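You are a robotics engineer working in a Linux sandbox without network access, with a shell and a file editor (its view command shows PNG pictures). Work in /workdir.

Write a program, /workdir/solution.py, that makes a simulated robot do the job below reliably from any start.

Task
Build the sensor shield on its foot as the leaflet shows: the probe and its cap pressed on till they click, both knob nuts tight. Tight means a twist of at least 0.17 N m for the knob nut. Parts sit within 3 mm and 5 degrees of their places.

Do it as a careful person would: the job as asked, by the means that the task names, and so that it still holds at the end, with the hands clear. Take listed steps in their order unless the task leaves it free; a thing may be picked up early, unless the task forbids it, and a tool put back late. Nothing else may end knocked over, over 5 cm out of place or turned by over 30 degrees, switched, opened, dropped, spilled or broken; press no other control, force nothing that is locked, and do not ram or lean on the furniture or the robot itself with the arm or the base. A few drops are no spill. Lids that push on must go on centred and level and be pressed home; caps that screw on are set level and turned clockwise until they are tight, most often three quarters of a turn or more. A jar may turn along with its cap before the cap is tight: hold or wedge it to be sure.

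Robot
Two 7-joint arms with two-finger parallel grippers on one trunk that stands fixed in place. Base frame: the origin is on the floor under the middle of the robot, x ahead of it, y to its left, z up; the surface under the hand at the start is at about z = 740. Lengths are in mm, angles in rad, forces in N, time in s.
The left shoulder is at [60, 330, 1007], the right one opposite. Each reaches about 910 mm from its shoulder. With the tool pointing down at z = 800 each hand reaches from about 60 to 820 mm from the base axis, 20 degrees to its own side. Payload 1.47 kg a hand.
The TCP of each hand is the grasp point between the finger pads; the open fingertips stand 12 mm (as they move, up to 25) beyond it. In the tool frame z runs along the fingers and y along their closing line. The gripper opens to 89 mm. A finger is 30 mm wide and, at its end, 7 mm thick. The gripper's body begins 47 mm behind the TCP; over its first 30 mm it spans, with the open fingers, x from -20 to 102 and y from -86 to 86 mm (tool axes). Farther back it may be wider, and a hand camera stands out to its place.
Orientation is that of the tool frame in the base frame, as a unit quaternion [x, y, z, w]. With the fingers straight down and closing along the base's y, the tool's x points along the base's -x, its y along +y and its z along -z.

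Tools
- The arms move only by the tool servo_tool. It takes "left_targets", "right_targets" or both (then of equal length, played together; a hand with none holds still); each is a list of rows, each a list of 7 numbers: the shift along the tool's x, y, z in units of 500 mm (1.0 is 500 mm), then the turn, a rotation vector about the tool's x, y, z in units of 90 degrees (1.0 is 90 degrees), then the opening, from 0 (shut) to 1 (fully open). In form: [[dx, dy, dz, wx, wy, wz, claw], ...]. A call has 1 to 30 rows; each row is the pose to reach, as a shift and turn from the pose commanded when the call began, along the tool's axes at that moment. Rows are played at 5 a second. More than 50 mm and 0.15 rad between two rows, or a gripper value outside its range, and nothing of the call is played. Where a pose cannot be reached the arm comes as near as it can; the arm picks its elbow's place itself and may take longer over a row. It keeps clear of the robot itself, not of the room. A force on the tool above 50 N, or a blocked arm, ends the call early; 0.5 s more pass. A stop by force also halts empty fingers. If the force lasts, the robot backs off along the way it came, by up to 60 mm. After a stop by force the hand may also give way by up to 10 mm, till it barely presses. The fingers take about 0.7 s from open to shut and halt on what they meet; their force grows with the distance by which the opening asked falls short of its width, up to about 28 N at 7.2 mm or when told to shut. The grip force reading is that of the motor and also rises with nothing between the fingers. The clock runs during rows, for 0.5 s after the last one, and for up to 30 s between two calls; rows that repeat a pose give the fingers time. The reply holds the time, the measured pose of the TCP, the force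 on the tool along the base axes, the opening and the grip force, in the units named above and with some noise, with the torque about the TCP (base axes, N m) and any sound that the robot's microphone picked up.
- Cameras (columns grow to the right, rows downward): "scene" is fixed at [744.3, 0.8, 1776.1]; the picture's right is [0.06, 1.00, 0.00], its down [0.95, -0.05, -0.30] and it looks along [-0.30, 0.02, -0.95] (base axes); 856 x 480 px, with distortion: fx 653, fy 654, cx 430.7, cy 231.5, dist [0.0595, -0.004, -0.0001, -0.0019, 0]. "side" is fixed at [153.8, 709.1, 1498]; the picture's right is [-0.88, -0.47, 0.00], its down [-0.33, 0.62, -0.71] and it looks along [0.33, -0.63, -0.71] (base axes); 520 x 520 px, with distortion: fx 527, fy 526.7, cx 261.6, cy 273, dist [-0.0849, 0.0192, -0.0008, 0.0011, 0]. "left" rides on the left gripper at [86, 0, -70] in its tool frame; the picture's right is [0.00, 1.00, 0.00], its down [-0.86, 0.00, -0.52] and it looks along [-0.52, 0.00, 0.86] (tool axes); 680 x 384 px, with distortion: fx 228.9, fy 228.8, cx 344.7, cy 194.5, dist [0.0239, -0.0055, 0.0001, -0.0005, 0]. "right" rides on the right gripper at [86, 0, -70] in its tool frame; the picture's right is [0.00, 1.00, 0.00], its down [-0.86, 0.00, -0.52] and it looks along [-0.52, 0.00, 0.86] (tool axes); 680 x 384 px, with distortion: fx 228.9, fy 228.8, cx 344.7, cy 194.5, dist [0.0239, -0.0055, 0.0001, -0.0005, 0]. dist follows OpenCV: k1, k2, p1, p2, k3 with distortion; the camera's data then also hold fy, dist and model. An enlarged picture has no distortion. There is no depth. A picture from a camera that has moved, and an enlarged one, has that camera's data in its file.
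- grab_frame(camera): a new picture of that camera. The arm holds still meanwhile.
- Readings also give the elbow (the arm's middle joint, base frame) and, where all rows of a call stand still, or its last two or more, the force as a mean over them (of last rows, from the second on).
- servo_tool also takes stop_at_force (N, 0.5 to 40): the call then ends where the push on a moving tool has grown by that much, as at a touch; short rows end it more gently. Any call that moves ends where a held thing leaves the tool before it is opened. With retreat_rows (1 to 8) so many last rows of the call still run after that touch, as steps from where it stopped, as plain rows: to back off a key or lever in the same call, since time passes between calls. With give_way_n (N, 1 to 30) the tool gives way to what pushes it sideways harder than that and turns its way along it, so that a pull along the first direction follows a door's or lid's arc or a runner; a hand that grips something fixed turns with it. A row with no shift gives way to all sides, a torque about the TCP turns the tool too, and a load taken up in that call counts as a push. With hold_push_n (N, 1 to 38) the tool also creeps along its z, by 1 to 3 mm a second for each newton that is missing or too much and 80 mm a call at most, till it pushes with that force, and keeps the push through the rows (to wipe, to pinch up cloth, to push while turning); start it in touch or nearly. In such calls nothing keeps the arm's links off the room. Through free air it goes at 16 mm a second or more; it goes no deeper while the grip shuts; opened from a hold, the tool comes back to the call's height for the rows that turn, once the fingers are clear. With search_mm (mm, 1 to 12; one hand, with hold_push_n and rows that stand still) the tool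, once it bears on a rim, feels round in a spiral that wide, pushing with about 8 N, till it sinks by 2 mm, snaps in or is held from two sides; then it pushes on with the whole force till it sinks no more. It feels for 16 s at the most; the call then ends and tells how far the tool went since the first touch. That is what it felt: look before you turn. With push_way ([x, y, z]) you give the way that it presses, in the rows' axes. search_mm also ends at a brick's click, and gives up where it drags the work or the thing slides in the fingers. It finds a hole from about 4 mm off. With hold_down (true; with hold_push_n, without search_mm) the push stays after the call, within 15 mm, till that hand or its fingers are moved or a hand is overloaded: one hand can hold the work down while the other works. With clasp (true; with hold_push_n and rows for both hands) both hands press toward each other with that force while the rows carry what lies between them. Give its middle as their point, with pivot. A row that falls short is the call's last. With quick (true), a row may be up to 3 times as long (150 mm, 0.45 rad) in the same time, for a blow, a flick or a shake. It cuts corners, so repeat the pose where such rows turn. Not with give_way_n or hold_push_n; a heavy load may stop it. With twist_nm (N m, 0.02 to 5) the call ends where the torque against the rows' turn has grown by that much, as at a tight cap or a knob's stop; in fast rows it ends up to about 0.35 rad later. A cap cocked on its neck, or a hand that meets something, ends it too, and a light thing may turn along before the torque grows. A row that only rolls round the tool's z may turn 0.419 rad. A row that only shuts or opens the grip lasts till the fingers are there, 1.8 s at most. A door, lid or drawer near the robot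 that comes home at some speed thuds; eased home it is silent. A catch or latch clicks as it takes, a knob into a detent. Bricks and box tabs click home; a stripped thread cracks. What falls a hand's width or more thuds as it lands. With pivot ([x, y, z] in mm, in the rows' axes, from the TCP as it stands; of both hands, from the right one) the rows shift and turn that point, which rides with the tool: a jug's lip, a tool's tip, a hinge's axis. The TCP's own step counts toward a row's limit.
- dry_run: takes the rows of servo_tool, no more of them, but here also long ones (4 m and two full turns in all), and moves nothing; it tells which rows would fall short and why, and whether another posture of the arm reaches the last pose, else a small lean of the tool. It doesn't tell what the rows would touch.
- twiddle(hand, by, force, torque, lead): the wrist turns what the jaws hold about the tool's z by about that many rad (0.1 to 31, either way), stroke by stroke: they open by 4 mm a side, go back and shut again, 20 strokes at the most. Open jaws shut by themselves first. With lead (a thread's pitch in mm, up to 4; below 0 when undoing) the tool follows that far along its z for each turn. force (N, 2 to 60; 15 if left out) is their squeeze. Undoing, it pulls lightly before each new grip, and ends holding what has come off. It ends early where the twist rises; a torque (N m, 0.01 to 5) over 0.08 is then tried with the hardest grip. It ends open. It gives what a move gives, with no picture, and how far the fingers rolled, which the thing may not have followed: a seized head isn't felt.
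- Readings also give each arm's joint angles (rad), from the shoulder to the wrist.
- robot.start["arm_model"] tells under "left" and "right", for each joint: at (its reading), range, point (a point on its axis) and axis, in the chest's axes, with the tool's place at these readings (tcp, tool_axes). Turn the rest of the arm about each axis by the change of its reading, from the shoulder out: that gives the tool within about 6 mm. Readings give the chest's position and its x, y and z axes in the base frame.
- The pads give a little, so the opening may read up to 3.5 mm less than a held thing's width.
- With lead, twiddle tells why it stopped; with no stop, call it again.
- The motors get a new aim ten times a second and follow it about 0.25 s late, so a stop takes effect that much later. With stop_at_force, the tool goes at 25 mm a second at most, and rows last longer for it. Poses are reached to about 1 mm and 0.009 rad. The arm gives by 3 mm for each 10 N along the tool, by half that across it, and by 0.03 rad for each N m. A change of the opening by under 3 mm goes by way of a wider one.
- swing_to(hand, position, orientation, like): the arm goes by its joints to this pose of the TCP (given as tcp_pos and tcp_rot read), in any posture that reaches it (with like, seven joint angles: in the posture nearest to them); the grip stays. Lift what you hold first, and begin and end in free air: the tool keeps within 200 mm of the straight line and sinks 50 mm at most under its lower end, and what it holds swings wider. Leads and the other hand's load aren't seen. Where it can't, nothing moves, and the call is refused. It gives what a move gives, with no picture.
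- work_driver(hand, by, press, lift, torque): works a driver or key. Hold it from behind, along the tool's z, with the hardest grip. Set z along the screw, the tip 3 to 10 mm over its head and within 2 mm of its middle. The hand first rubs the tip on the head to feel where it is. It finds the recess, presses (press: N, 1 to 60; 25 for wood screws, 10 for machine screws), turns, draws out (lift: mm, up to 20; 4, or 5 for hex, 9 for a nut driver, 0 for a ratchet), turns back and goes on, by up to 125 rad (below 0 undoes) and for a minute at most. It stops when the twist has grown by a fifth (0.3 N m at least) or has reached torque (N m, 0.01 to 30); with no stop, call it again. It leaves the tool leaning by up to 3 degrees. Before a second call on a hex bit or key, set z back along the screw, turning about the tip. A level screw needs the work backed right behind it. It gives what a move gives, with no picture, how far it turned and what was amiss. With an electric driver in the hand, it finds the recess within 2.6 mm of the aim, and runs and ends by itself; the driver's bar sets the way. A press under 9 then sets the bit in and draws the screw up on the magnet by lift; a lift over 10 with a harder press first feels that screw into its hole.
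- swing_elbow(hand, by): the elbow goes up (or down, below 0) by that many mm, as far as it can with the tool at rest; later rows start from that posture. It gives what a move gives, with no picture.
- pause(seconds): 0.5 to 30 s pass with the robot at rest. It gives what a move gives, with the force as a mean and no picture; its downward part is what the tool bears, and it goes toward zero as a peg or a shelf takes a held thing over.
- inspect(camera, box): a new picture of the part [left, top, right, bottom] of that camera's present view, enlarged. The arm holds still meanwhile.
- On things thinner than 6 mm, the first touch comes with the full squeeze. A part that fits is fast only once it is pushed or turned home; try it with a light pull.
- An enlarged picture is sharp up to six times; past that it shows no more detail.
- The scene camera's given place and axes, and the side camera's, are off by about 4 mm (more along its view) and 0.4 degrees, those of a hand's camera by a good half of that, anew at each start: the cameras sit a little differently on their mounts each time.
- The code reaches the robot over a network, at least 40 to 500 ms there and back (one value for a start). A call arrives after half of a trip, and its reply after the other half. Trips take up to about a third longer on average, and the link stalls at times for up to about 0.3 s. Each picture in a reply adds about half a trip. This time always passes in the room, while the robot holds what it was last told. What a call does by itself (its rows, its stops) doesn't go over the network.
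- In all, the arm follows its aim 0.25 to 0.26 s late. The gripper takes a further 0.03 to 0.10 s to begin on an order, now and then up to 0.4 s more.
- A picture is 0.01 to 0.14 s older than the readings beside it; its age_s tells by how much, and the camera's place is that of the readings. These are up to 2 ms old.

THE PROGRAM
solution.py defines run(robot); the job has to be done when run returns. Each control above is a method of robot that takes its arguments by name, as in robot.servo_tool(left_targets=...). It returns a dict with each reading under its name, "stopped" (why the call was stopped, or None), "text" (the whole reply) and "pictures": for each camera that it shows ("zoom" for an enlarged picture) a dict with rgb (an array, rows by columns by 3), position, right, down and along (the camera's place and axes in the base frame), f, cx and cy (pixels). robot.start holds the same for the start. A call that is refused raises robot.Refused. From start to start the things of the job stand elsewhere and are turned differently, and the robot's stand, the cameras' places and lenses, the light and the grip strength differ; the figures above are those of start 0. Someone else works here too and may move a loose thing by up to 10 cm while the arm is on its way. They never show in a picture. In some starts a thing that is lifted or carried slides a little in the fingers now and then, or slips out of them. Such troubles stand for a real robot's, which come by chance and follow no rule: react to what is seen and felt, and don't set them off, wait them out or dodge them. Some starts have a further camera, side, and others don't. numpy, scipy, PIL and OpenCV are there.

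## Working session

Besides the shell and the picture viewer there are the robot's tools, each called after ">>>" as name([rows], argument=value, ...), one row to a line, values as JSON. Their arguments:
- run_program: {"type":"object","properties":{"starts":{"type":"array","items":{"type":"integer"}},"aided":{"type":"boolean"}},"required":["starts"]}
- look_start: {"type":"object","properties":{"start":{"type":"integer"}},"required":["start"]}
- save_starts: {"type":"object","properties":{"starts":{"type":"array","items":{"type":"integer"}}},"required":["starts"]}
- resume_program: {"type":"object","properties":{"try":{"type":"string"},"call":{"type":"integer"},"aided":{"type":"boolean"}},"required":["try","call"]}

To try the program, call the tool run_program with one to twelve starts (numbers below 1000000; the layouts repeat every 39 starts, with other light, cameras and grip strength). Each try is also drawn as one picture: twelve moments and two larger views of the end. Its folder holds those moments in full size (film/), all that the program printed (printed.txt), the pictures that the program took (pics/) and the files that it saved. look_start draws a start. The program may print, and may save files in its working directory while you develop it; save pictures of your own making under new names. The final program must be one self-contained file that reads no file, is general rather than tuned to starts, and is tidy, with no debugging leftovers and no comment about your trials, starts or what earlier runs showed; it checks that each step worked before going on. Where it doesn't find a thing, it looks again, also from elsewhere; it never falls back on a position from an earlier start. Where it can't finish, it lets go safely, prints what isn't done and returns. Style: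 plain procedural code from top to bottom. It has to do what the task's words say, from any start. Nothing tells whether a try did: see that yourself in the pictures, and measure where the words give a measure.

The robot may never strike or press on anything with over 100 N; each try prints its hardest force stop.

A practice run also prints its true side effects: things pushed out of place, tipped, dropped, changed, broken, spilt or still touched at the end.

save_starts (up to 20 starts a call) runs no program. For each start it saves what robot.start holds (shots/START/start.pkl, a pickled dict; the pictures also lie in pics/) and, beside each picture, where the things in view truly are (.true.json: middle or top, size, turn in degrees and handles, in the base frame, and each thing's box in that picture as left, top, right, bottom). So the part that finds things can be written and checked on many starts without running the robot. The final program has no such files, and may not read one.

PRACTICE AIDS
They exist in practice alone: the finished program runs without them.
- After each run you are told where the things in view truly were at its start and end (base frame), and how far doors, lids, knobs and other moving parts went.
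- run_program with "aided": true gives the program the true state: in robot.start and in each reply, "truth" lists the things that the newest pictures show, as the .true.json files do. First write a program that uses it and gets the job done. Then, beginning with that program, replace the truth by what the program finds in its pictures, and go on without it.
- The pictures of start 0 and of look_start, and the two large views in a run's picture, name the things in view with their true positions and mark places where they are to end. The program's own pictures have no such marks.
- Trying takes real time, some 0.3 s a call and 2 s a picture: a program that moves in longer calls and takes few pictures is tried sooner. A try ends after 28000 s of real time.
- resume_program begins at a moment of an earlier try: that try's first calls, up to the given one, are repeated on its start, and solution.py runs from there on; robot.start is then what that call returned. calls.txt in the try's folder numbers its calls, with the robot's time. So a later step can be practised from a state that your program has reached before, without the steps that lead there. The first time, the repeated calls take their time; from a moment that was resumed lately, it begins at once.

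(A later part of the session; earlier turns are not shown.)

View /workdir/pics/m0.png

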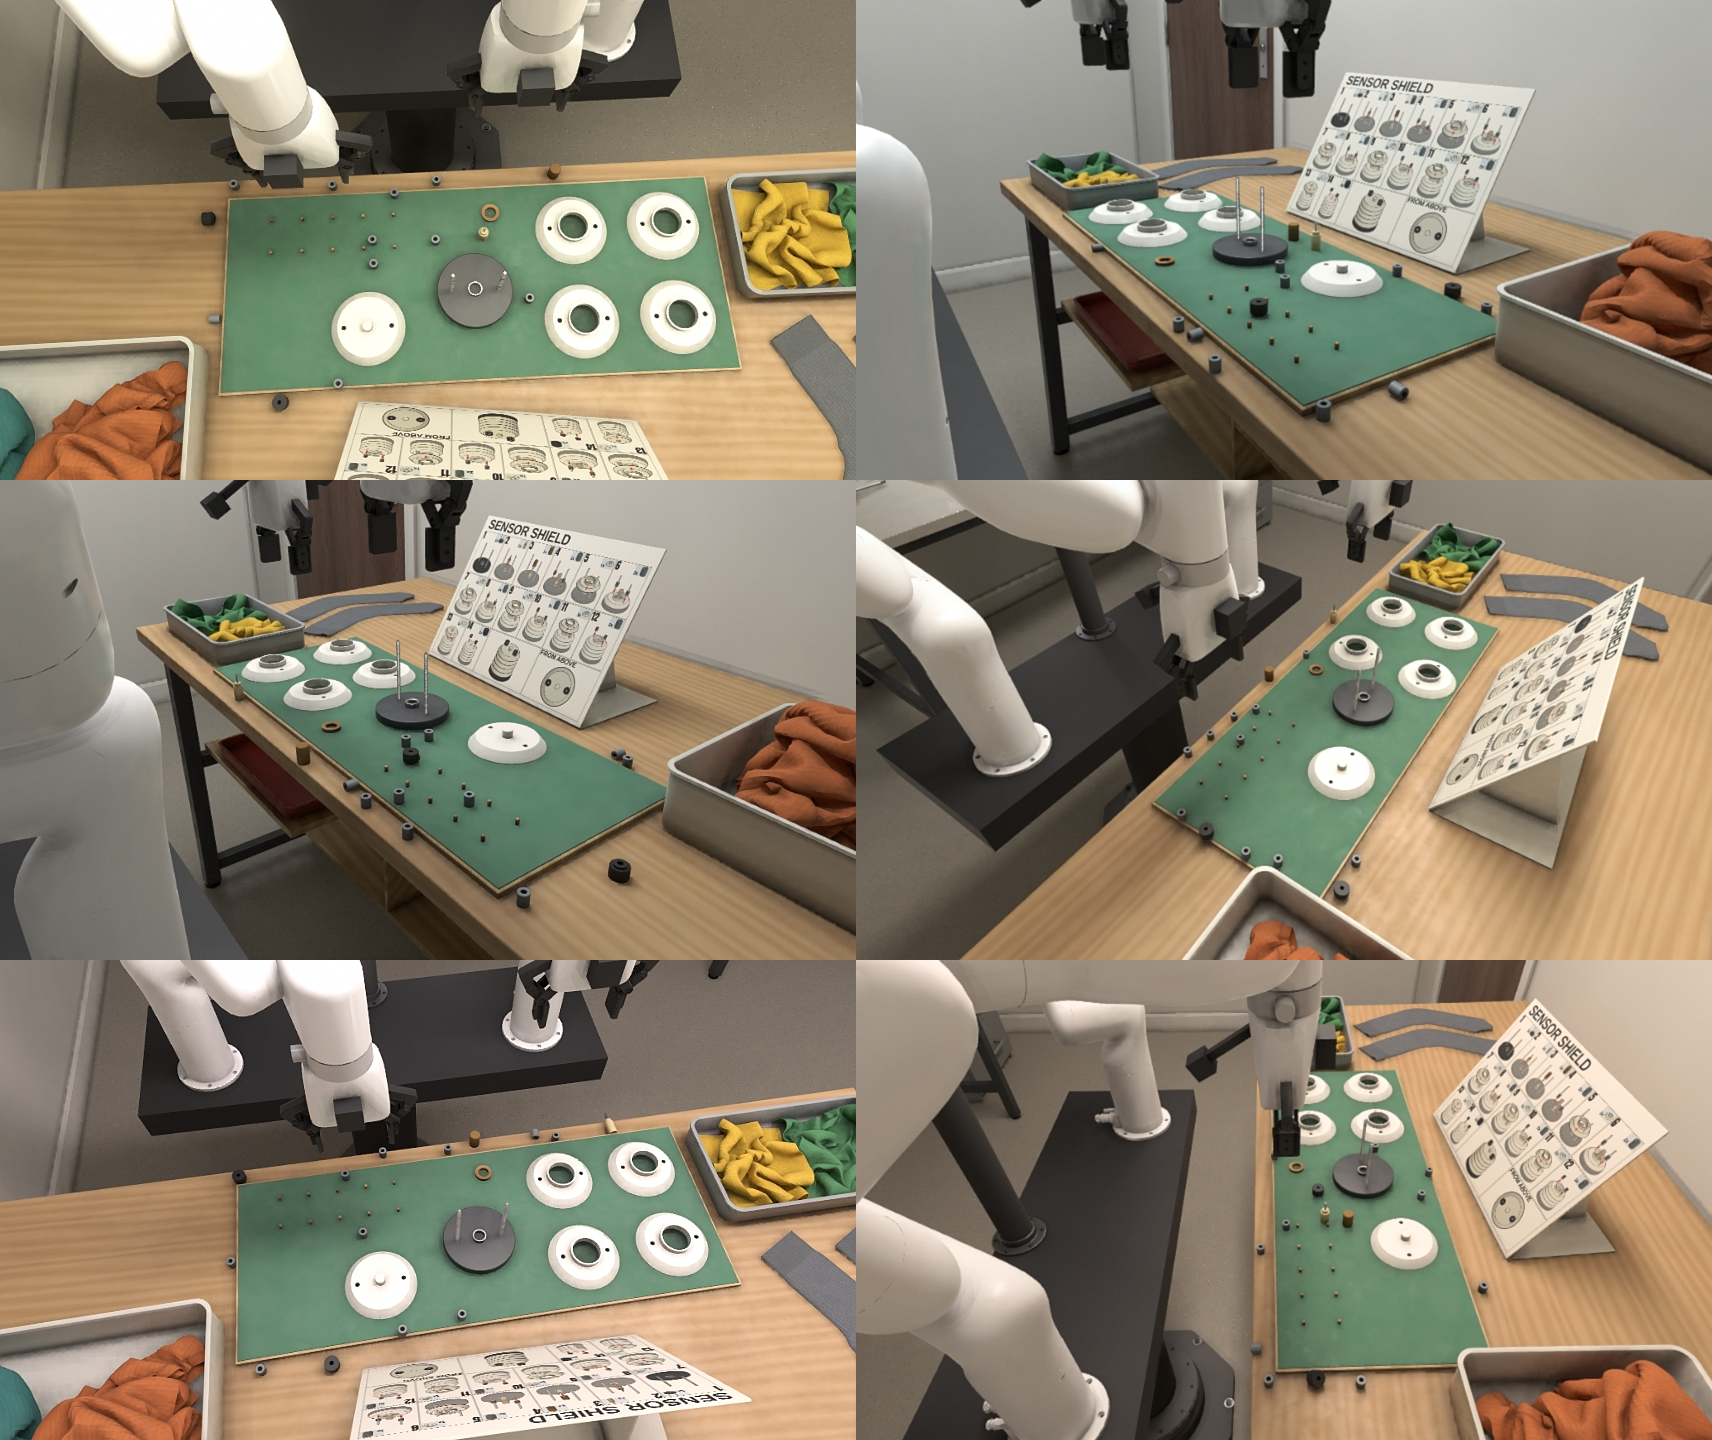

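```bash
cd /workdir; python3 - <<'E'
import json,glob,pickle
import numpy as np
for s in range(40):
    T={}
    for f in glob.glob(f'shots/{s}/pics/*.true.json'):
        for t in json.load(open(f))['things']:
            T[(t['name'],tuple(t['centre']))]=t
    st=pickle.load(open(f'shots/{s}/start.pkl','rb'))
    print('==',s,list(st['pictures']),st['left_tcp_pos'],st['right_tcp_pos'],st['chest position'])
    for n in sorted(set(k[0] for k in T)):
        print('  ',n[-6:],' '.join(f"({int(k[1][0])},{int(k[1][1])},{int(k[1][2])}"+(f" T{t['tilt']}" if t['tilt'] else '')+(f" y{int(t['yaw'])}" if 'spacer' not in n or t['tilt'] else '')+")" for k,t in sorted(T.items()) if k[0]==n))
E
```

```text
== 0 ['scene', 'right', 'left', 'side'] [374.7, 113.7, 1091.8] [440.2, -143.3, 1061.9] [-0.1, -0.0, 1007.1]
   e ring (435,235,763 y-90) (435,385,763 y-90) (585,235,763 y-90) (585,385,763 y-90)
   d roof (580,-100,764 y-90)
   spacer (327,-320,748) (336,-156,748) (336,19,748) (360,-52,759) (439,-90,759) (444,12,759) (479,-89,759) (547,155,759) (551,-341,746 T90 y-2) (663,-146,759)
    probe (439,90,775 y111)
== 1 ['scene', 'right', 'left', 'side'] [405.9, 222.1, 1048.3] [425.2, -182.7, 1050.1] [-0.0, 0.0, 1007.0]
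   e ring (485,285,763 y-90) (485,435,763 y-90) (635,285,763 y-90) (635,435,763 y-90)
   d roof (630,-50,764 y-90)
   spacer (372,-155,748) (380,-45,748) (386,-78,746 T90 y-84) (391,291,746 T90 y-97) (417,-291,748) (504,-302,746 T90 y1) (551,-23,759) (577,29,759) (711,-77,759) (732,-222,748)
    probe (679,80,775 y-169)
== 2 ['scene', 'right', 'left', 'side'] [440.4, 142.5, 999.1] [405.0, -224.3, 1076.8] [0.1, -0.1, 1007.0]
   e ring (485,335,763 y-90) (493,177,763 y77) (635,185,763 y-90) (635,335,763 y-90)
   d roof (630,-150,764 y-90)
   spacer (385,-148,748) (389,-234,748) (391,-100,746 T90 y90) (415,-179,759) (417,-399,748) (481,-238,759) (509,-62,759) (547,-68,759) (734,-287,748) (746,-262,746 T90 y84)
    probe (391,272,764 y-169)
== 3 ['scene', 'right', 'left', 'side'] [444.6, 243.8, 1012.6] [427.2, -177.6, 1003.4] [0.1, -0.0, 1006.9]
   e ring (435,435,763 y-90) (440,253,763 y-178) (585,435,763 y-90) (604,260,763 y80)
   d roof (580,-50,764 y-90)
   spacer (327,-164,748) (333,-109,748) (339,-46,748) (358,181,759) (369,-15,759) (393,-94,759) (415,-273,759) (541,-269,759) (588,-252,759) (682,-181,748)
    probe (332,340,764 y25)
== 4 ['scene', 'right', 'left', 'side'] [384.3, 257.9, 1101.8] [459.7, -52.9, 996.0] [0.1, -0.2, 1007.1]
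   e ring (435,285,763 y-90) (435,435,763 y-90) (585,285,763 y-90) (585,435,763 y-90)
   d roof (580,-50,764 y-90)
   spacer (324,-17,748) (327,270,746 T90 y82) (336,102,748) (341,304,748) (369,-88,759) (488,-69,759) (501,-287,748) (654,68,759) (663,-26,759) (684,-242,748)
    probe (326,412,748 T90 y-89)
== 5 ['scene', 'right', 'left', 'side'] [380.9, 263.0, 1066.2] [371.5, -123.8, 1078.0] [0.1, -0.0, 1006.9]
   e ring (435,285,763 y-90) (435,435,763 y-90) (585,285,763 y-90) (585,435,763 y-90)
   d roof (580,-50,764 y-90)
   spacer (322,-239,746 T90 y-89) (328,-52,748) (341,-293,748) (356,188,759) (374,-7,759) (471,-299,748) (567,204,759) (633,60,759) (662,125,759) (691,-145,748)
    probe (445,8,775 y133)
== 6 ['scene', 'right', 'left', 'side'] [423.5, 186.4, 1055.0] [376.5, -107.4, 1075.7] [0.0, 0.0, 1006.9]
   e ring (326,278,763 y95) (385,435,763 y-90) (535,285,763 y-90) (535,435,763 y-90)
   d roof (500,-36,764 y-4)
   spacer (266,70,746 T90 y-83) (272,111,748) (279,-3,748) (289,-143,746 T90 y144) (332,-272,759) (378,-32,759) (466,-294,748) (496,201,759) (553,-272,759) (577,93,759)
    probe (441,301,775 y21)
== 7 ['scene', 'right', 'left', 'side'] [423.9, 185.8, 1083.9] [362.9, -147.5, 1081.6] [-0.0, 0.1, 1007.1]
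   e ring (435,335,763 y-90) (435,485,763 y-90) (585,335,763 y-90) (585,485,763 y-90)
   d roof (580,0,764 y-90)
   spacer (334,-217,748) (336,-31,748) (338,-180,748) (338,310,748) (377,30,759) (404,-219,759) (430,-25,759) (493,20,759) (655,92,759) (665,126,759)
    probe (326,-109,764 y34)
== 8 ['scene', 'right', 'left', 'side'] [432.4, 165.2, 1046.8] [423.5, -186.1, 1022.5] [-0.1, -0.1, 1007.0]
   e ring (398,224,763 y97) (435,385,763 y-90) (585,235,763 y-90) (585,385,763 y-90)
   d roof (574,-76,764 y-177)
   spacer (324,-76,748) (335,135,746 T90 y-75) (435,-339,748) (450,36,759) (467,-149,759) (498,222,759) (614,129,759) (623,31,759) (683,-276,748) (684,-167,748)
    probe (481,-60,775 y170)
== 9 ['scene', 'right', 'left', 'side'] [449.6, 110.1, 994.7] [382.1, -261.2, 1061.4] [-0.1, -0.1, 1007.0]
   e ring (435,135,763 y-90) (435,285,763 y-90) (585,135,763 y-90) (585,285,763 y-90)
   d roof (580,-200,764 y-90)
   spacer (328,-308,748) (328,-116,748) (337,27,748) (364,-185,759) (459,-422,759) (481,-200,759) (659,9,759) (663,-154,759) (680,-338,748) (688,-292,748)
    probe (332,195,764 y-79)
== 10 ['scene', 'right', 'left', 'side'] [376.9, 106.7, 1093.3] [477.6, -238.9, 1015.0] [0.1, 0.0, 1006.8]
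   e ring (535,185,763 y-90) (535,335,763 y-90) (685,185,763 y-90) (685,335,763 y-90)
   d roof (680,-150,764 y-90)
   spacer (433,-95,748) (436,34,748) (438,-8,748) (458,-191,759) (515,-145,759) (517,-184,759) (590,-146,759) (665,-406,746 T90 y-9) (778,-259,748) (796,-293,746 T90 y-91)
    probe (593,-198,775 y174)
== 11 ['scene', 'right', 'left', 'side'] [387.7, 55.9, 1082.6] [406.4, -221.3, 1087.9] [-0.1, -0.1, 1007.1]
   e ring (535,135,763 y-90) (535,285,763 y-90) (685,135,763 y-90) (685,285,763 y-90)
   d roof (691,-192,764 y-96)
   spacer (429,-215,748) (434,-391,746 T90 y91) (442,-328,746 T90 y-90) (477,-441,748) (480,-214,759) (557,-129,759) (579,-222,759) (692,-280,759) (752,-47,759) (778,-311,746 T90 y-89)
    probe (425,-150,764 y118)
== 12 ['scene', 'right', 'left', 'side'] [447.5, 118.2, 1007.7] [421.2, -192.1, 1059.2] [0.0, 0.1, 1007.1]
   e ring (385,235,763 y-90) (385,385,763 y-90) (535,235,763 y-90) (535,385,763 y-90)
   d roof (530,-100,764 y-90)
   spacer (275,-156,748) (277,-20,746 T90 y-98) (278,-221,748) (280,26,746 T90 y-91) (360,125,759) (379,-341,746 T90 y-7) (395,108,759) (434,-46,759) (604,-319,759) (628,-168,748)
    probe (368,-116,775 y177)
== 13 ['scene', 'right', 'left', 'side'] [448.0, 115.1, 1031.2] [406.0, -222.3, 1089.0] [-0.1, -0.0, 1007.0]
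   e ring (435,235,763 y-90) (435,385,763 y-90) (585,235,763 y-90) (585,385,763 y-90)
   d roof (580,-100,764 y-90)
   spacer (324,26,748) (330,-328,748) (337,-213,746 T90 y-106) (339,144,748) (380,-342,746 T90 y0) (393,-70,759) (486,-70,759) (511,-223,759) (555,-19,759) (682,-293,748)
    probe (439,-49,775 y14)
== 14 ['scene', 'right', 'left', 'side'] [396.8, 238.4, 1049.2] [382.1, -85.9, 1062.5] [-0.1, -0.0, 1007.1]
   e ring (435,285,763 y-90) (435,435,763 y-90) (585,285,763 y-90) (585,435,763 y-90)
   d roof (580,-50,764 y-90)
   spacer (323,-148,746 T90 y72) (333,54,748) (339,-188,748) (342,132,746 T90 y-93) (362,187,759) (378,-300,748) (429,-241,759) (484,-94,759) (678,-8,746 T90 y-88) (692,-148,748)
    probe (325,217,748 T90 y-88)
== 15 ['scene', 'right', 'left', 'side'] [490.0, 212.9, 1000.3] [419.4, -195.3, 1032.9] [-0.1, 0.0, 1007.0]
   e ring (385,285,763 y-90) (385,435,763 y-90) (535,285,763 y-90) (535,435,763 y-90)
   d roof (530,-50,764 y-90)
   spacer (276,-249,748) (285,-222,746 T90 y-90) (330,-3,759) (411,-303,748) (414,-94,759) (430,35,759) (444,-21,759) (451,-294,748) (541,-191,759) (637,-161,748)
    probe (274,11,764 y-159)
== 16 ['scene', 'right', 'left', 'side'] [406.2, 222.1, 1089.1] [455.4, -81.7, 1045.9] [-0.2, -0.2, 1006.7]
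   e ring (385,335,763 y-90) (385,485,763 y-90) (535,335,763 y-90) (535,485,763 y-90)
   d roof (530,0,764 y-90)
   spacer (282,227,746 T90 y89) (286,-155,746 T90 y-85) (290,-102,748) (329,14,759) (389,226,759) (408,-20,759) (413,-220,759) (566,-219,759) (615,-40,759) (646,-173,748)
    probe (277,111,764 y131)
== 17 ['scene', 'right', 'left', 'side'] [421.5, 191.1, 1077.0] [420.6, -193.6, 1047.8] [0.2, -0.0, 1006.8]
   e ring (324,249,763 y-117) (385,435,763 y-90) (535,285,763 y-90) (535,435,763 y-90)
   d roof (561,-43,764 y178)
   spacer (279,119,746 T90 y-90) (285,-198,746 T90 y82) (286,-23,746 T90 y89) (289,-54,748) (291,39,746 T90 y86) (321,-295,748) (383,149,759) (391,-299,748) (427,11,759) (635,-219,746 T90 y-89)
    probe (282,72,764 y18)
== 18 ['scene', 'right', 'left', 'side'] [436.0, 155.6, 1023.0] [373.6, -117.1, 1070.0] [0.2, 0.1, 1007.0]
   e ring (535,185,763 y-90) (535,335,763 y-90) (685,185,763 y-90) (685,335,763 y-90)
   d roof (680,-150,764 y-90)
   spacer (424,-90,748) (436,-279,748) (441,30,748) (486,77,759) (529,-338,759) (540,-12,759) (563,-396,748) (564,-189,759) (565,-81,759) (595,-141,759)
    probe (426,-134,748 T90 y90)
== 19 ['scene', 'right', 'left', 'side'] [421.5, 190.9, 1052.6] [430.3, -170.3, 1001.8] [0.1, 0.0, 1007.3]
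   e ring (299,278,763 y169) (335,435,763 y-90) (485,285,763 y-90) (485,435,763 y-90)
   d roof (480,-50,764 y-90)
   spacer (224,133,746 T90 y80) (230,0,748) (242,-122,746 T90 y89) (260,-301,748) (334,-26,759) (342,-266,759) (408,-291,748) (409,-236,759) (562,-20,759) (583,-80,746 T90 y89)
    probe (226,73,748 T90 y-90)
== 20 ['scene', 'right', 'left', 'side'] [446.3, 122.6, 1055.5] [403.8, -226.4, 1055.8] [0.1, -0.0, 1007.1]
   e ring (485,185,763 y-90) (485,335,763 y-90) (635,185,763 y-90) (635,335,763 y-90)
   d roof (630,-150,764 y-90)
   spacer (386,-28,748) (433,-400,746 T90 y7) (436,-117,759) (471,-147,759) (491,8,759) (548,-130,759) (569,-387,748) (668,32,759) (730,-297,748) (732,-217,748)
    probe (531,-65,775 y-119)
== 21 ['scene', 'right', 'left', 'side'] [380.7, 91.9, 1098.6] [443.6, -308.7, 999.7] [-0.1, 0.0, 1006.9]
   e ring (378,112,763 y179) (385,285,763 y-90) (535,135,763 y-90) (535,285,763 y-90)
   d roof (520,-172,764 y-180)
   spacer (281,-33,748) (310,-439,748) (333,23,759) (360,-424,759) (363,-195,759) (395,-43,759) (398,-96,759) (421,-215,759) (445,-446,748) (611,-15,759)
    probe (308,-235,775 y104)
== 22 ['scene', 'right', 'left', 'side'] [425.9, 181.0, 1034.4] [431.1, -168.6, 1021.9] [-0.3, 0.1, 1007.0]
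   e ring (426,200,763 y3) (485,385,763 y-90) (635,235,763 y-90) (635,385,763 y-90)
   d roof (630,-100,764 y-90)
   spacer (378,-48,748) (409,-56,759) (428,-104,759) (484,-312,759) (514,-84,759) (564,150,759) (612,-320,759) (691,65,759) (701,-10,759) (757,-186,748)
    probe (483,2,775 y36)
== 23 ['scene', 'right', 'left', 'side'] [407.0, 220.7, 1068.6] [378.8, -99.4, 1061.7] [0.1, -0.1, 1007.1]
   e ring (435,285,763 y-90) (435,435,763 y-90) (585,285,763 y-90) (585,435,763 y-90)
   d roof (580,-50,764 y-90)
   spacer (327,-204,746 T90 y93) (336,248,748) (337,31,748) (387,-48,759) (442,40,759) (464,-66,759) (549,-273,759) (592,-222,759) (644,37,759) (701,-195,748)
    probe (426,180,775 y-164)
== 24 ['scene', 'right', 'left', 'side'] [447.7, 116.3, 1010.3] [462.1, -326.4, 1016.7] [0.1, 0.1, 1007.1]
   e ring (435,235,763 y-90) (435,385,763 y-90) (585,235,763 y-90) (585,385,763 y-90)
   d roof (580,-100,764 y-90)
   spacer (322,-276,748) (325,-145,748) (334,-239,748) (337,-203,748) (385,-149,759) (437,-111,759) (489,-67,759) (490,-103,759) (502,-321,759) (641,-338,746 T90 y180)
    probe (325,-16,748 T90 y-93)
== 25 ['scene', 'right', 'left', 'side'] [399.7, 233.4, 1087.6] [442.5, -136.1, 998.0] [-0.1, 0.0, 1006.9]
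   e ring (335,285,763 y-90) (335,435,763 y-90) (485,285,763 y-90) (485,435,763 y-90)
   d roof (480,-50,764 y-90)
   spacer (228,-185,748) (237,251,748) (238,162,748) (240,-72,746 T90 y-89) (371,-270,759) (380,-83,759) (397,-37,759) (426,-272,759) (562,53,759) (593,-214,748)
    probe (522,51,775 y8)
== 26 ['scene', 'right', 'left', 'side'] [435.8, 155.9, 1069.5] [400.6, -231.7, 1044.3] [-0.1, -0.0, 1007.0]
   e ring (485,185,763 y-90) (485,335,763 y-90) (635,185,763 y-90) (635,335,763 y-90)
   d roof (630,-150,764 y-90)
   spacer (372,-152,746 T90 y-91) (385,-307,748) (389,47,748) (462,74,759) (484,-123,759) (557,-363,759) (590,-396,748) (678,-5,759) (686,103,759) (695,62,759)
    probe (377,-61,764 y148)
== 27 ['scene', 'right', 'left', 'side'] [453.9, 91.7, 1007.9] [377.0, -267.8, 1064.7] [0.0, 0.1, 1007.0]
   e ring (318,119,763 y-76) (335,285,763 y-90) (485,135,763 y-90) (485,285,763 y-90)
   d roof (480,-200,764 y-90)
   spacer (224,104,748) (227,-166,748) (256,-244,759) (306,-438,746 T90 y3) (334,-58,759) (338,-416,759) (367,-201,759) (431,-450,748) (466,-419,759) (584,-321,748)
    probe (558,-1,775 y-87)
== 28 ['scene', 'right', 'left', 'side'] [405.1, 277.7, 1039.9] [383.6, -79.2, 1072.8] [-0.0, 0.3, 1007.0]
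   e ring (435,285,763 y-90) (435,435,763 y-90) (585,285,763 y-90) (585,435,763 y-90)
   d roof (580,-50,764 y-90)
   spacer (332,-155,748) (334,-217,748) (367,-66,759) (374,-289,748) (443,103,759) (459,204,759) (478,26,759) (487,-36,759) (632,123,759) (659,-88,759)
    probe (331,330,764 y91)
== 29 ['scene', 'right', 'left', 'side'] [446.4, 122.5, 1011.3] [385.4, -255.8, 1079.0] [-0.1, 0.1, 1007.2]
   e ring (485,135,763 y-90) (485,285,763 y-90) (635,285,763 y-90) (636,123,763 y162)
   d roof (630,-200,764 y-90)
   spacer (374,-319,748) (382,97,748) (383,-267,748) (385,-192,748) (542,-416,759) (573,-438,746 T90 y4) (579,-120,759) (644,-337,759) (680,-81,759) (681,-15,759)
    probe (714,-27,775 y107)
== 30 ['scene', 'right', 'left', 'side'] [428.3, 175.2, 1047.7] [360.1, -154.0, 1083.7] [-0.3, 0.1, 1007.1]
   e ring (485,285,763 y-90) (485,435,763 y-90) (635,285,763 y-90) (635,435,763 y-90)
   d roof (630,-50,764 y-90)
   spacer (380,-169,748) (381,-220,748) (389,-76,746 T90 y81) (390,109,748) (443,199,759) (458,-273,759) (539,-17,759) (611,-273,759) (728,-94,746 T90 y87) (742,-239,746 T90 y112)
    probe (490,61,775 y104)
== 31 ['scene', 'right', 'left', 'side'] [370.7, 126.2, 1090.4] [432.3, -165.7, 1063.1] [-0.0, -0.0, 1007.2]
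   e ring (485,185,763 y-90) (485,335,763 y-90) (635,185,763 y-90) (635,335,763 y-90)
   d roof (630,-150,764 y-90)
   spacer (378,-70,748) (381,-16,746 T90 y-97) (381,71,748) (383,-283,748) (412,-180,759) (415,77,759) (498,-68,759) (558,-390,748) (618,100,759) (705,-15,759)
    probe (540,-94,775 y-84)
== 32 ['scene', 'right', 'left', 'side'] [361.8, 288.7, 1093.4] [462.7, 9.6, 1000.8] [0.1, 0.1, 1007.2]
   e ring (435,285,763 y-90) (435,435,763 y-90) (585,285,763 y-90) (585,435,763 y-90)
   d roof (580,-50,764 y-90)
   spacer (329,101,748) (331,139,748) (339,-72,748) (342,-281,748) (382,-291,748) (438,67,759) (612,187,759) (620,55,759) (702,-145,748) (703,-113,748)
    probe (341,-17,764 y-137)
== 33 ['scene', 'right', 'left', 'side'] [496.9, 27.6, 1073.0] [364.7, -284.9, 1088.5] [0.1, 0.1, 1007.2]
   e ring (335,335,763 y-90) (346,174,763 y100) (485,185,763 y-90) (485,335,763 y-90)
   d roof (456,-124,764 y-104)
   spacer (225,-236,746 T90 y87) (227,-274,746 T90 y-82) (233,-180,748) (234,-342,748) (298,-392,748) (326,-190,759) (333,59,759) (356,-93,759) (523,-368,759) (543,-22,759)
    probe (231,-4,764 y96)
== 34 ['scene', 'right', 'left', 'side'] [443.0, 133.6, 1028.1] [518.0, -213.8, 997.7] [-0.0, 0.0, 1007.0]
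   e ring (435,235,763 y-90) (435,385,763 y-90) (564,237,763 y180) (585,385,763 y-90)
   d roof (580,-100,764 y-90)
   spacer (325,-255,746 T90 y84) (325,143,748) (329,-83,748) (332,41,748) (336,5,746 T90 y-93) (385,-339,746 T90 y176) (413,-55,759) (534,-352,746 T90 y-132) (562,-15,759) (682,-77,746 T90 y-88)
    probe (621,64,775 y29)
== 35 ['scene', 'right', 'left', 'side'] [412.0, 210.8, 1071.2] [436.1, -154.7, 1010.4] [0.1, -0.0, 1006.9]
   e ring (435,235,763 y-90) (435,385,763 y-90) (585,235,763 y-90) (585,385,763 y-90)
   d roof (569,-77,764 y-174)
   spacer (339,-210,748) (339,33,748) (340,-62,746 T90 y92) (342,-164,748) (415,-324,759) (436,44,759) (440,89,759) (483,-345,748) (574,-320,759) (643,24,759)
    probe (447,13,775 y-6)
== 36 ['scene', 'right', 'left', 'side'] [421.6, 191.1, 1013.1] [381.6, -87.9, 1061.1] [-0.0, 0.1, 1007.0]
   e ring (435,335,763 y-90) (435,485,763 y-90) (585,335,763 y-90) (585,485,763 y-90)
   d roof (580,0,764 y-90)
   spacer (330,-101,748) (332,151,748) (353,-238,746 T90 y86) (442,93,759) (450,-239,746 T90 y180) (483,65,759) (499,-239,748) (509,-168,759) (642,229,759) (692,-161,748)
    probe (491,9,775 y89)
== 37 ['scene', 'right', 'left', 'side'] [447.1, 396.0, 1090.7] [384.4, -75.9, 1090.3] [0.2, 0.1, 1006.8]
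   e ring (535,335,763 y-90) (535,485,763 y-90) (685,335,763 y-90) (685,485,763 y-90)
   d roof (680,0,764 y-90)
   spacer (439,-155,748) (439,69,748) (504,228,759) (533,56,759) (538,137,759) (589,-239,748) (590,57,759) (711,252,759) (725,-218,759) (759,117,759)
    probe (531,14,775 y-123)
== 38 ['scene', 'right', 'left', 'side'] [462.4, 179.3, 1055.1] [430.9, -169.1, 1053.6] [0.0, -0.0, 1007.0]
   e ring (435,235,763 y-90) (435,385,763 y-90) (585,235,763 y-90) (585,385,763 y-90)
   d roof (580,-100,764 y-90)
   spacer (359,142,759) (393,-354,748) (423,130,759) (441,-5,759) (446,71,759) (471,-120,759) (546,-345,748) (648,29,759) (655,-14,759) (696,-215,748)
    probe (338,28,764 y90)
== 39 ['scene', 'right', 'left', 'side'] [356.1, 162.9, 1100.6] [366.5, -137.9, 1079.8] [0.1, -0.0, 1006.9]
   e ring (435,235,763 y-90) (435,385,763 y-90) (585,235,763 y-90) (585,385,763 y-90)
   d roof (580,-100,764 y-90)
   spacer (327,-320,748) (336,-156,748) (336,19,748) (360,-52,759) (439,-90,759) (444,12,759) (479,-89,759) (547,155,759) (551,-341,746 T90 y-2) (663,-146,759)
    probe (439,90,775 y111)
```

View /workdir/pics/m1.png

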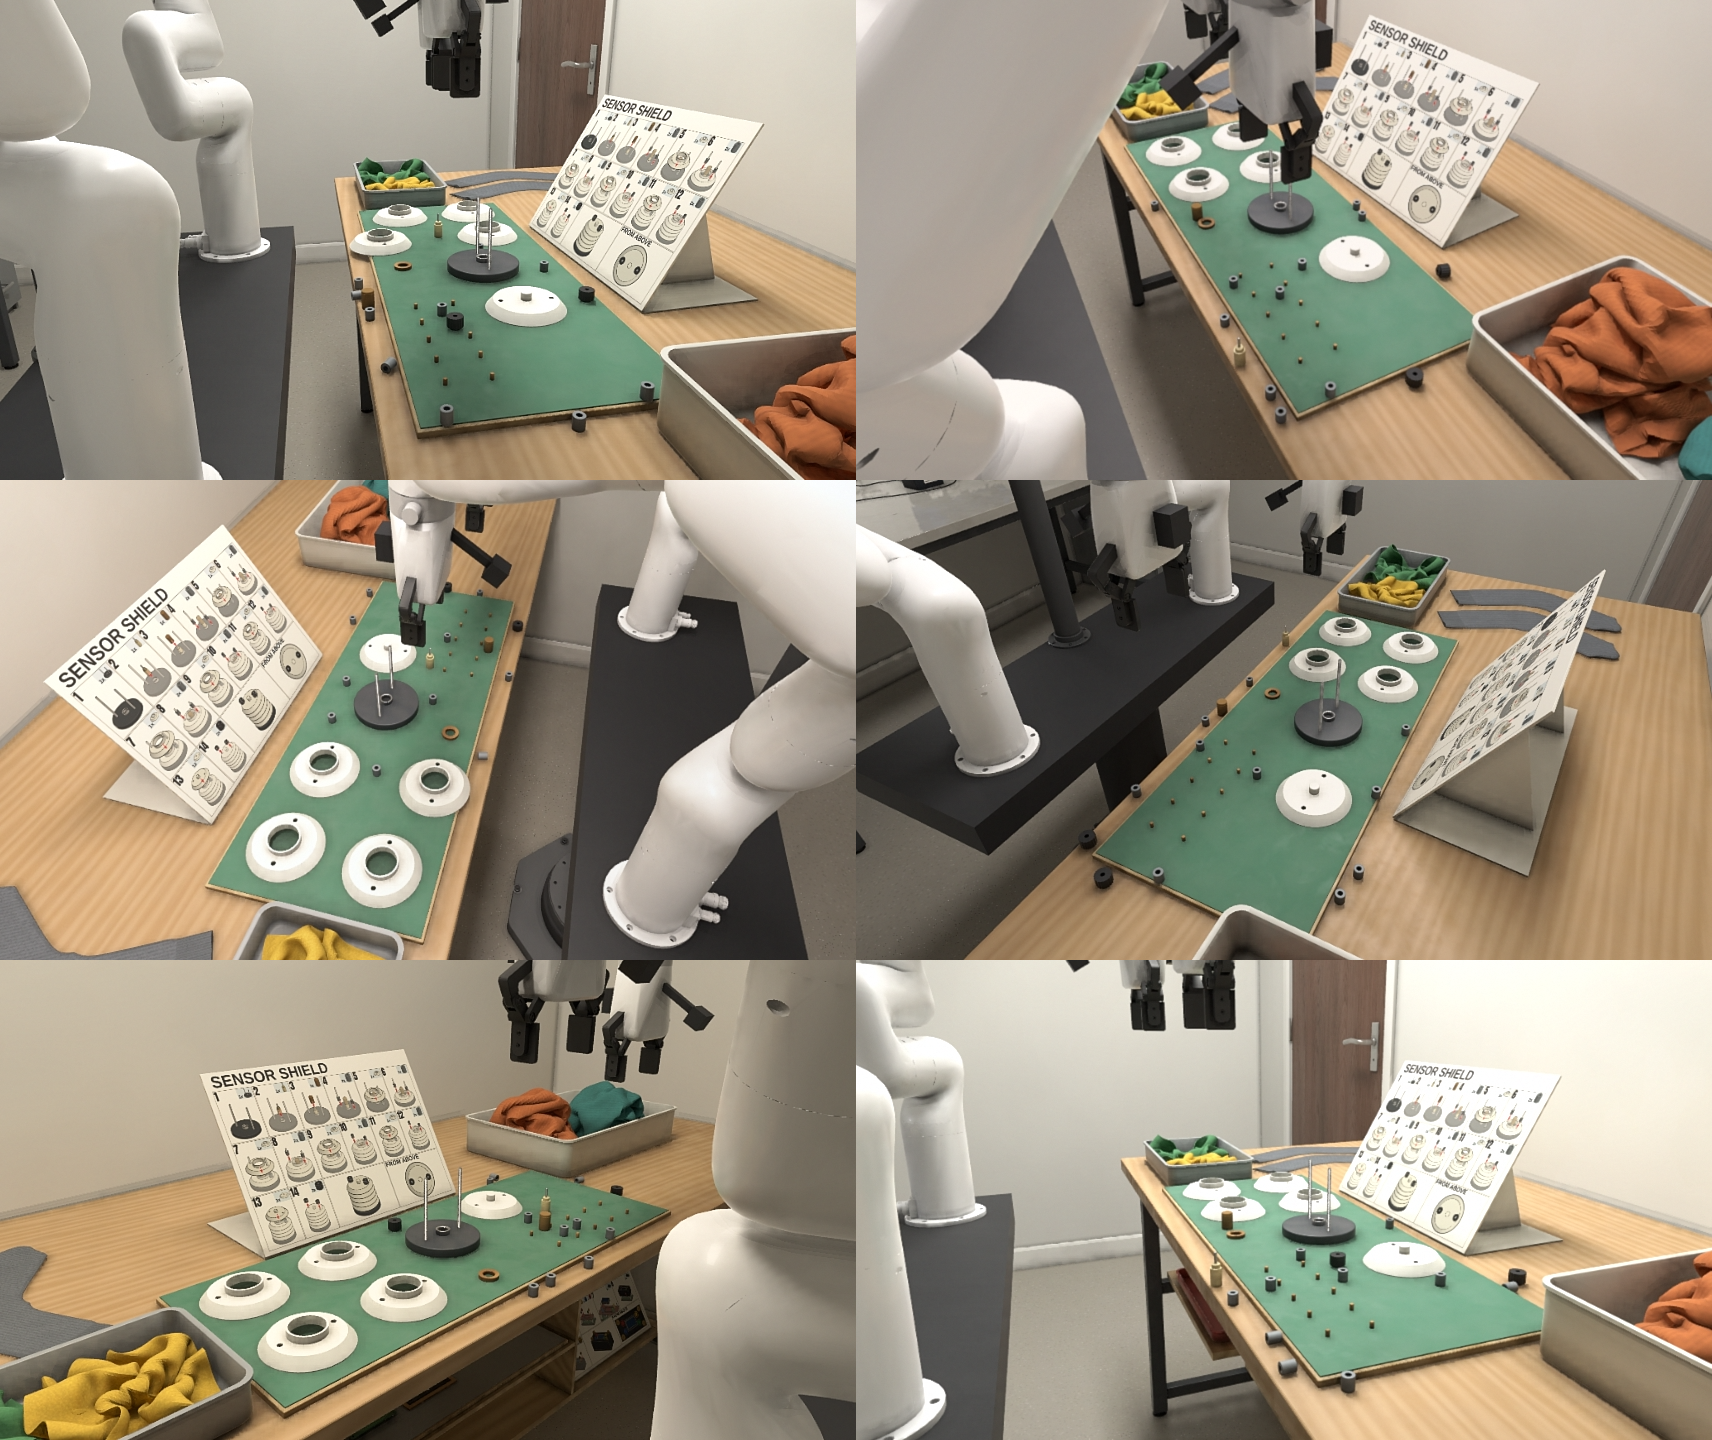

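```bash
cd /workdir; cat > solution.py <<'E'
import numpy as np, pickle
from scipy.spatial.transform import Rotation as Ro
def run(robot):
    print([a for a in dir(robot) if not a.startswith('_')])
    for box in ([190,80,450,300],[200,100,330,200],[310,90,440,190],[210,170,340,290],[320,160,450,270],[380,190,620,330],[500,200,660,330],[150,260,460,440]):
        r=robot.inspect(camera='scene',box=box)
        print(r['text']); print({k:v for k,v in r['pictures']['zoom'].items() if k!='rgb'}, r['pictures']['zoom']['rgb'].shape, list(r['pictures']))
    r=robot.servo_tool(left_targets=[[0,0,0.02,0,0,0,1]])
    print(r['text'],list(r), list(r['pictures']))
    r=robot.grab_frame(camera='left')
    print(r['text'],list(r), list(r['pictures']))
    r=robot.dry_run(left_targets=[[0,0,0.5,0,0,0,1],[0,0,0.5,0,1,0,1],[0,0,0.5,0,-1,0,1]])
    print(r)
E
```

```text
(no output)
```

>>> run_program(starts=[10])

```text
start 10: the program ran to its end; ended at 4 s after 11 calls; force stops 0; side effects: none; picture: runs/003_start10/film.png
truly, at the start (base frame, mm): shield spacer middle [436.0, 34.0, 748.0], turned 127.0 degrees; shield spacer middle [515.0, -145.0, 759.0], turned -172.0 degrees; louvre ring middle [535.0, 185.0, 763.0], turned -90.0 degrees; shield spacer middle [438.0, -8.0, 748.0], turned 97.0 degrees; shield spacer middle [458.0, -191.0, 759.0], turned 2.0 degrees; louvre ring middle [535.0, 335.0, 763.0], turned -90.0 degrees; shield spacer middle [665.0, -406.0, 746.0], turned -9.0 degrees; shield spacer middle [590.0, -146.0, 759.0], turned 44.0 degrees; louvre ring middle [685.0, 185.0, 763.0], turned -90.0 degrees; shield spacer middle [778.0, -259.0, 748.0], turned -38.0 degrees; shield spacer middle [796.0, -293.0, 746.0], turned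 -91.0 degrees; louvre ring middle [685.0, 335.0, 763.0], turned -90.0 degrees; shield spacer middle [433.0, -95.0, 748.0], turned 115.0 degrees; shield spacer middle [517.0, -184.0, 759.0], turned 49.0 degrees; shield roof middle [680.0, -150.0, 764.0], turned -90.0 degrees; temperature probe middle [593.0, -198.0, 775.0], turned 174.0 degrees
truly, at the end (base frame, mm): shield spacer middle [436.0, 34.0, 748.0], turned 127.0 degrees; shield spacer middle [515.0, -145.0, 759.0], turned -172.0 degrees; louvre ring middle [535.0, 185.0, 763.0], turned -90.0 degrees; shield spacer middle [438.0, -8.0, 748.0], turned 97.0 degrees; shield spacer middle [458.0, -191.0, 759.0], turned 2.0 degrees; louvre ring middle [535.0, 335.0, 763.0], turned -90.0 degrees; shield spacer middle [665.0, -406.0, 746.0], turned -9.0 degrees; shield spacer middle [590.0, -146.0, 759.0], turned 44.0 degrees; louvre ring middle [685.0, 185.0, 763.0], turned -90.0 degrees; shield spacer middle [778.0, -259.0, 748.0], turned -38.0 degrees; shield spacer middle [796.0, -293.0, 746.0], turned -91.0 degrees; louvre ring middle [685.0, 335.0, 763.0], turned -90.0 degrees; shield spacer middle [433.0, -95.0, 748.0], turned 115.0 degrees; shield spacer middle [517.0, -184.0, 759.0], turned 49.0 degrees; shield roof middle [680.0, -150.0, 764.0], turned -90.0 degrees; temperature probe middle [593.0, -198.0, 775.0], turned 174.0 degrees
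 cx and cy of its own
{'position': array([ -50.4,  688.4, 1192.3]), 'right': array([-0.6833, -0.7302,  0.    ]), 'down': array([-0.2511,  0.235 , -0.939 ]), 'along': array([ 0.6856, -0.6416, -0.3439]), 'f': 2850.7, 'cx': 626.8, 'cy': 311.4, 'age_s': 0.04} (479, 856, 3) ['zoom']
3.43 times; it has an f, cx and cy of its own
{'position': array([ -50.4,  688.4, 1192.3]), 'right': array([-0.6833, -0.7302,  0.    ]), 'down': array([-0.2511,  0.235 , -0.939 ]), 'along': array([ 0.6856, -0.6416, -0.3439]), 'f': 2240.2, 'cx': 191.1, 'cy': 142.1, 'age_s': 0.028} (479, 856, 3) ['zoom']
3.69 times; it has an f, cx and cy of its own
{'position': array([ -50.4,  688.4, 1192.3]), 'right': array([-0.6833, -0.7302,  0.    ]), 'down': array([-0.2511,  0.235 , -0.939 ]), 'along': array([ 0.6856, -0.6416, -0.3439]), 'f': 2412.4, 'cx': -121.2, 'cy': 116.2, 'age_s': 0.015} (479, 856, 3) ['zoom']
2.68 times; it has an f, cx and cy of its own
{'position': array([ -50.4,  688.4, 1192.3]), 'right': array([-0.6833, -0.7302,  0.    ]), 'down': array([-0.2511,  0.235 , -0.939 ]), 'along': array([ 0.6856, -0.6416, -0.3439]), 'f': 1749.0, 'cx': 759.7, 'cy': -75.3, 'age_s': 0.036} (479, 856, 3) ['zoom']
time: 3.4
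left_tcp_pos: [376.6, 106.6, 1082.8]
left_tcp_rot: [0.0, 1.0, 0.0, 0.0]
left_wrist_force: [-0.5, 0.9, 0.7]
left_torque: [0.05, -0.01, 0.01]
left_width: 89.0
left_grasp_force: 0.0
left_joint angles: [1.051, -0.332, -0.361, 2.019, -0.117, 1.435, -2.417]
left_elbow: [53.5, 383.2, 1298.1]
right_tcp_pos: [477.6, -238.9, 1015.0]
right_tcp_rot: [0.0, 1.0, 0.0, 0.0]
right_wrist_force: [-0.3, 0.0, 0.1]
right_torque: [0.0, -0.03, 0.03]
right_width: 88.6
right_grasp_force: 0.1
right_joint angles: [1.56, -0.49, -1.133, 2.061, -0.456, 1.33, -2.546]
right_elbow: [104.9, -449.3, 1274.6]
left joints allow a turn about the tool's z of: [0.698, -5.76]
chest position: [0.1, 0.0, 1006.8]
chest axes: [[1.0, 0.0, 0.0], [0.0, 1.0, 0.0], [0.0, 0.0, 1.0]] ['stopped', 'text', 'time', 'left_tcp_pos', 'left_tcp_rot', 'left_wrist_force', 'left_torque', 'left_width', 'left_grasp_force', 'left_joint angles', 'left_elbow', 'right_tcp_pos', 'right_tcp_rot', 'right_wrist_force', 'right_torque', 'right_width', 'right_grasp_force', 'right_joint angles', 'right_elbow', "left joints allow a turn about the tool's z of", 'chest position', 'chest axes', 'pictures'] []
taken ['stopped', 'text', 'taken', 'pictures'] ['left']
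{'stopped': None, 'text': 'every row is in reach', 'every row is in reach': '', 'pictures': {}}
```

```bash
cd /workdir; ls -R runs/003_start10; cat runs/003_start10/printed.txt | head -20; cat runs/003_start10/calls.txt
```

```text
runs/003_start10:
calls.txt
film
film.png
pics
printed.txt
solution.py

runs/003_start10/film:
00_0s.png
01_0s.png
02_0s.png
03_0s.png
04_0s.png
05_0s.png
06_4s.png
07_4s.png
08_4s.png
09_4s.png
10_4s.png
11_4s.png

runs/003_start10/pics:
000_left.json
000_left.png
000_right.json
000_right.png
000_scene.json
000_scene.png
000_side.json
000_side.png
001_zoom.json
001_zoom.png
002_zoom.json
002_zoom.png
003_zoom.json
003_zoom.png
004_zoom.json
004_zoom.png
005_zoom.json
005_zoom.png
006_zoom.json
006_zoom.png
007_zoom.json
007_zoom.png
008_zoom.json
008_zoom.png
010_left.json
010_left.png
['Refused', 'start']
2.19 times; it has an f, cx and cy of its own
{'position': array([ -50.4,  688.4, 1192.3]), 'right': array([-0.6833, -0.7302,  0.    ]), 'down': array([-0.2511,  0.235 , -0.939 ]), 'along': array([ 0.6856, -0.6416, -0.3439]), 'f': 1427.5, 'cx': 667.3, 'cy': 329.5, 'age_s': 0.044} (479, 856, 3) ['zoom']
4.81 times; it has an f, cx and cy of its own
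{'position': array([ -50.4,  688.4, 1192.3]), 'right': array([-0.6833, -0.7302,  0.    ]), 'down': array([-0.2511,  0.235 , -0.939 ]), 'along': array([ 0.6856, -0.6416, -0.3439]), 'f': 3143.3, 'cx': 1219.1, 'cy': 628.9, 'age_s': 0.032} (479, 856, 3) ['zoom']
4.81 times; it has an f, cx and cy of its own
{'position': array([ -50.4,  688.4, 1192.3]), 'right': array([-0.6833, -0.7302,  0.    ]), 'down': array([-0.2511,  0.235 , -0.939 ]), 'along': array([ 0.6856, -0.6416, -0.3439]), 'f': 3140.7, 'cx': 694.8, 'cy': 677.5, 'age_s': 0.042} (479, 856, 3) ['zoom']
4.01 times; it has an f, cx and cy of its own
{'position': array([ -50.4,  688.4, 1192.3]), 'right': array([-0.6833, -0.7302,  0.    ]), 'down': array([-0.2511,  0.235 , -0.939 ]), 'along': array([ 0.6856, -0.6416, -0.3439]), 'f': 2616.9, 'cx': 1047.7, 'cy': 245.5, 'age_s': 0.02} (479, 856, 3) ['zoom']
4.37 times; it has an f, cx and cy of its own
{'position': array([ -50.4,  688.4, 1192.3]), 'right': array([-0.6833, -0.7302,  0.    ]), 'down': array([-0.2511,  0.235 , -0.939 ]), 'along': array([ 0.6856, -0.6416, -0.3439]), 'f': 2850.7, 'cx': 626.8, 'cy': 311.4, 'age_s': 0.04} (479, 856, 3) ['zoom']
3.43 times; it has an f, cx and cy of its own
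{'position': array([ -50.4,  688.4, 1192.3]), 'right': array([-0.6833, -0.7302,  0.    ]), 'down': array([-0.2511,  0.235 , -0.939 ]), 'along': array([ 0.6856, -0.6416, -0.3439]), 'f': 2240.2, 'cx': 191.1, 'cy': 142.1, 'age_s': 0.028} (479, 856, 3) ['zoom']
3.69 times; it has an f, cx and cy of its own
{'position': array([ -50.4,  688.4, 1192.3]), 'right': array([-0.6833, -0.7302,  0.    ]), 'down': array([-0.2511,  0.235 , -0.939 ]), 'along': array([ 0.6856, -0.6416, -0.3439]), 'f': 2412.4, 'cx': -121.2, 'cy': 116.2, 'age_s': 0.015} (479, 856, 3) ['zoom']
2.68 times; it has an f, cx and cy of its own
{'position': array([ -50.4,  688.4, 1192.3]), 'right': array([-0.6833, -0.7302,  0.    ]), 'down': array([-0.2511,  0.235 , -0.939 ]), 'along': array([ 0.6856, -0.6416, -0.3439]), 'f': 1749.0, 'cx': 759.7, 'cy': -75.3, 'age_s': 0.036} (479, 856, 3) ['zoom']
time: 3.4
left_tcp_pos: [376.6, 106.6, 1082.8]
left_tcp_rot: [0.0, 1.0, 0.0, 0.0]
1 0.2 s inspect
2 0.5 s inspect
3 0.8 s inspect
4 1.1 s inspect
5 1.4 s inspect
6 1.8 s inspect
7 2.1 s inspect
8 2.4 s inspect
9 3.4 s servo_tool
10 3.6 s grab_frame
11 4.0 s dry_run
```

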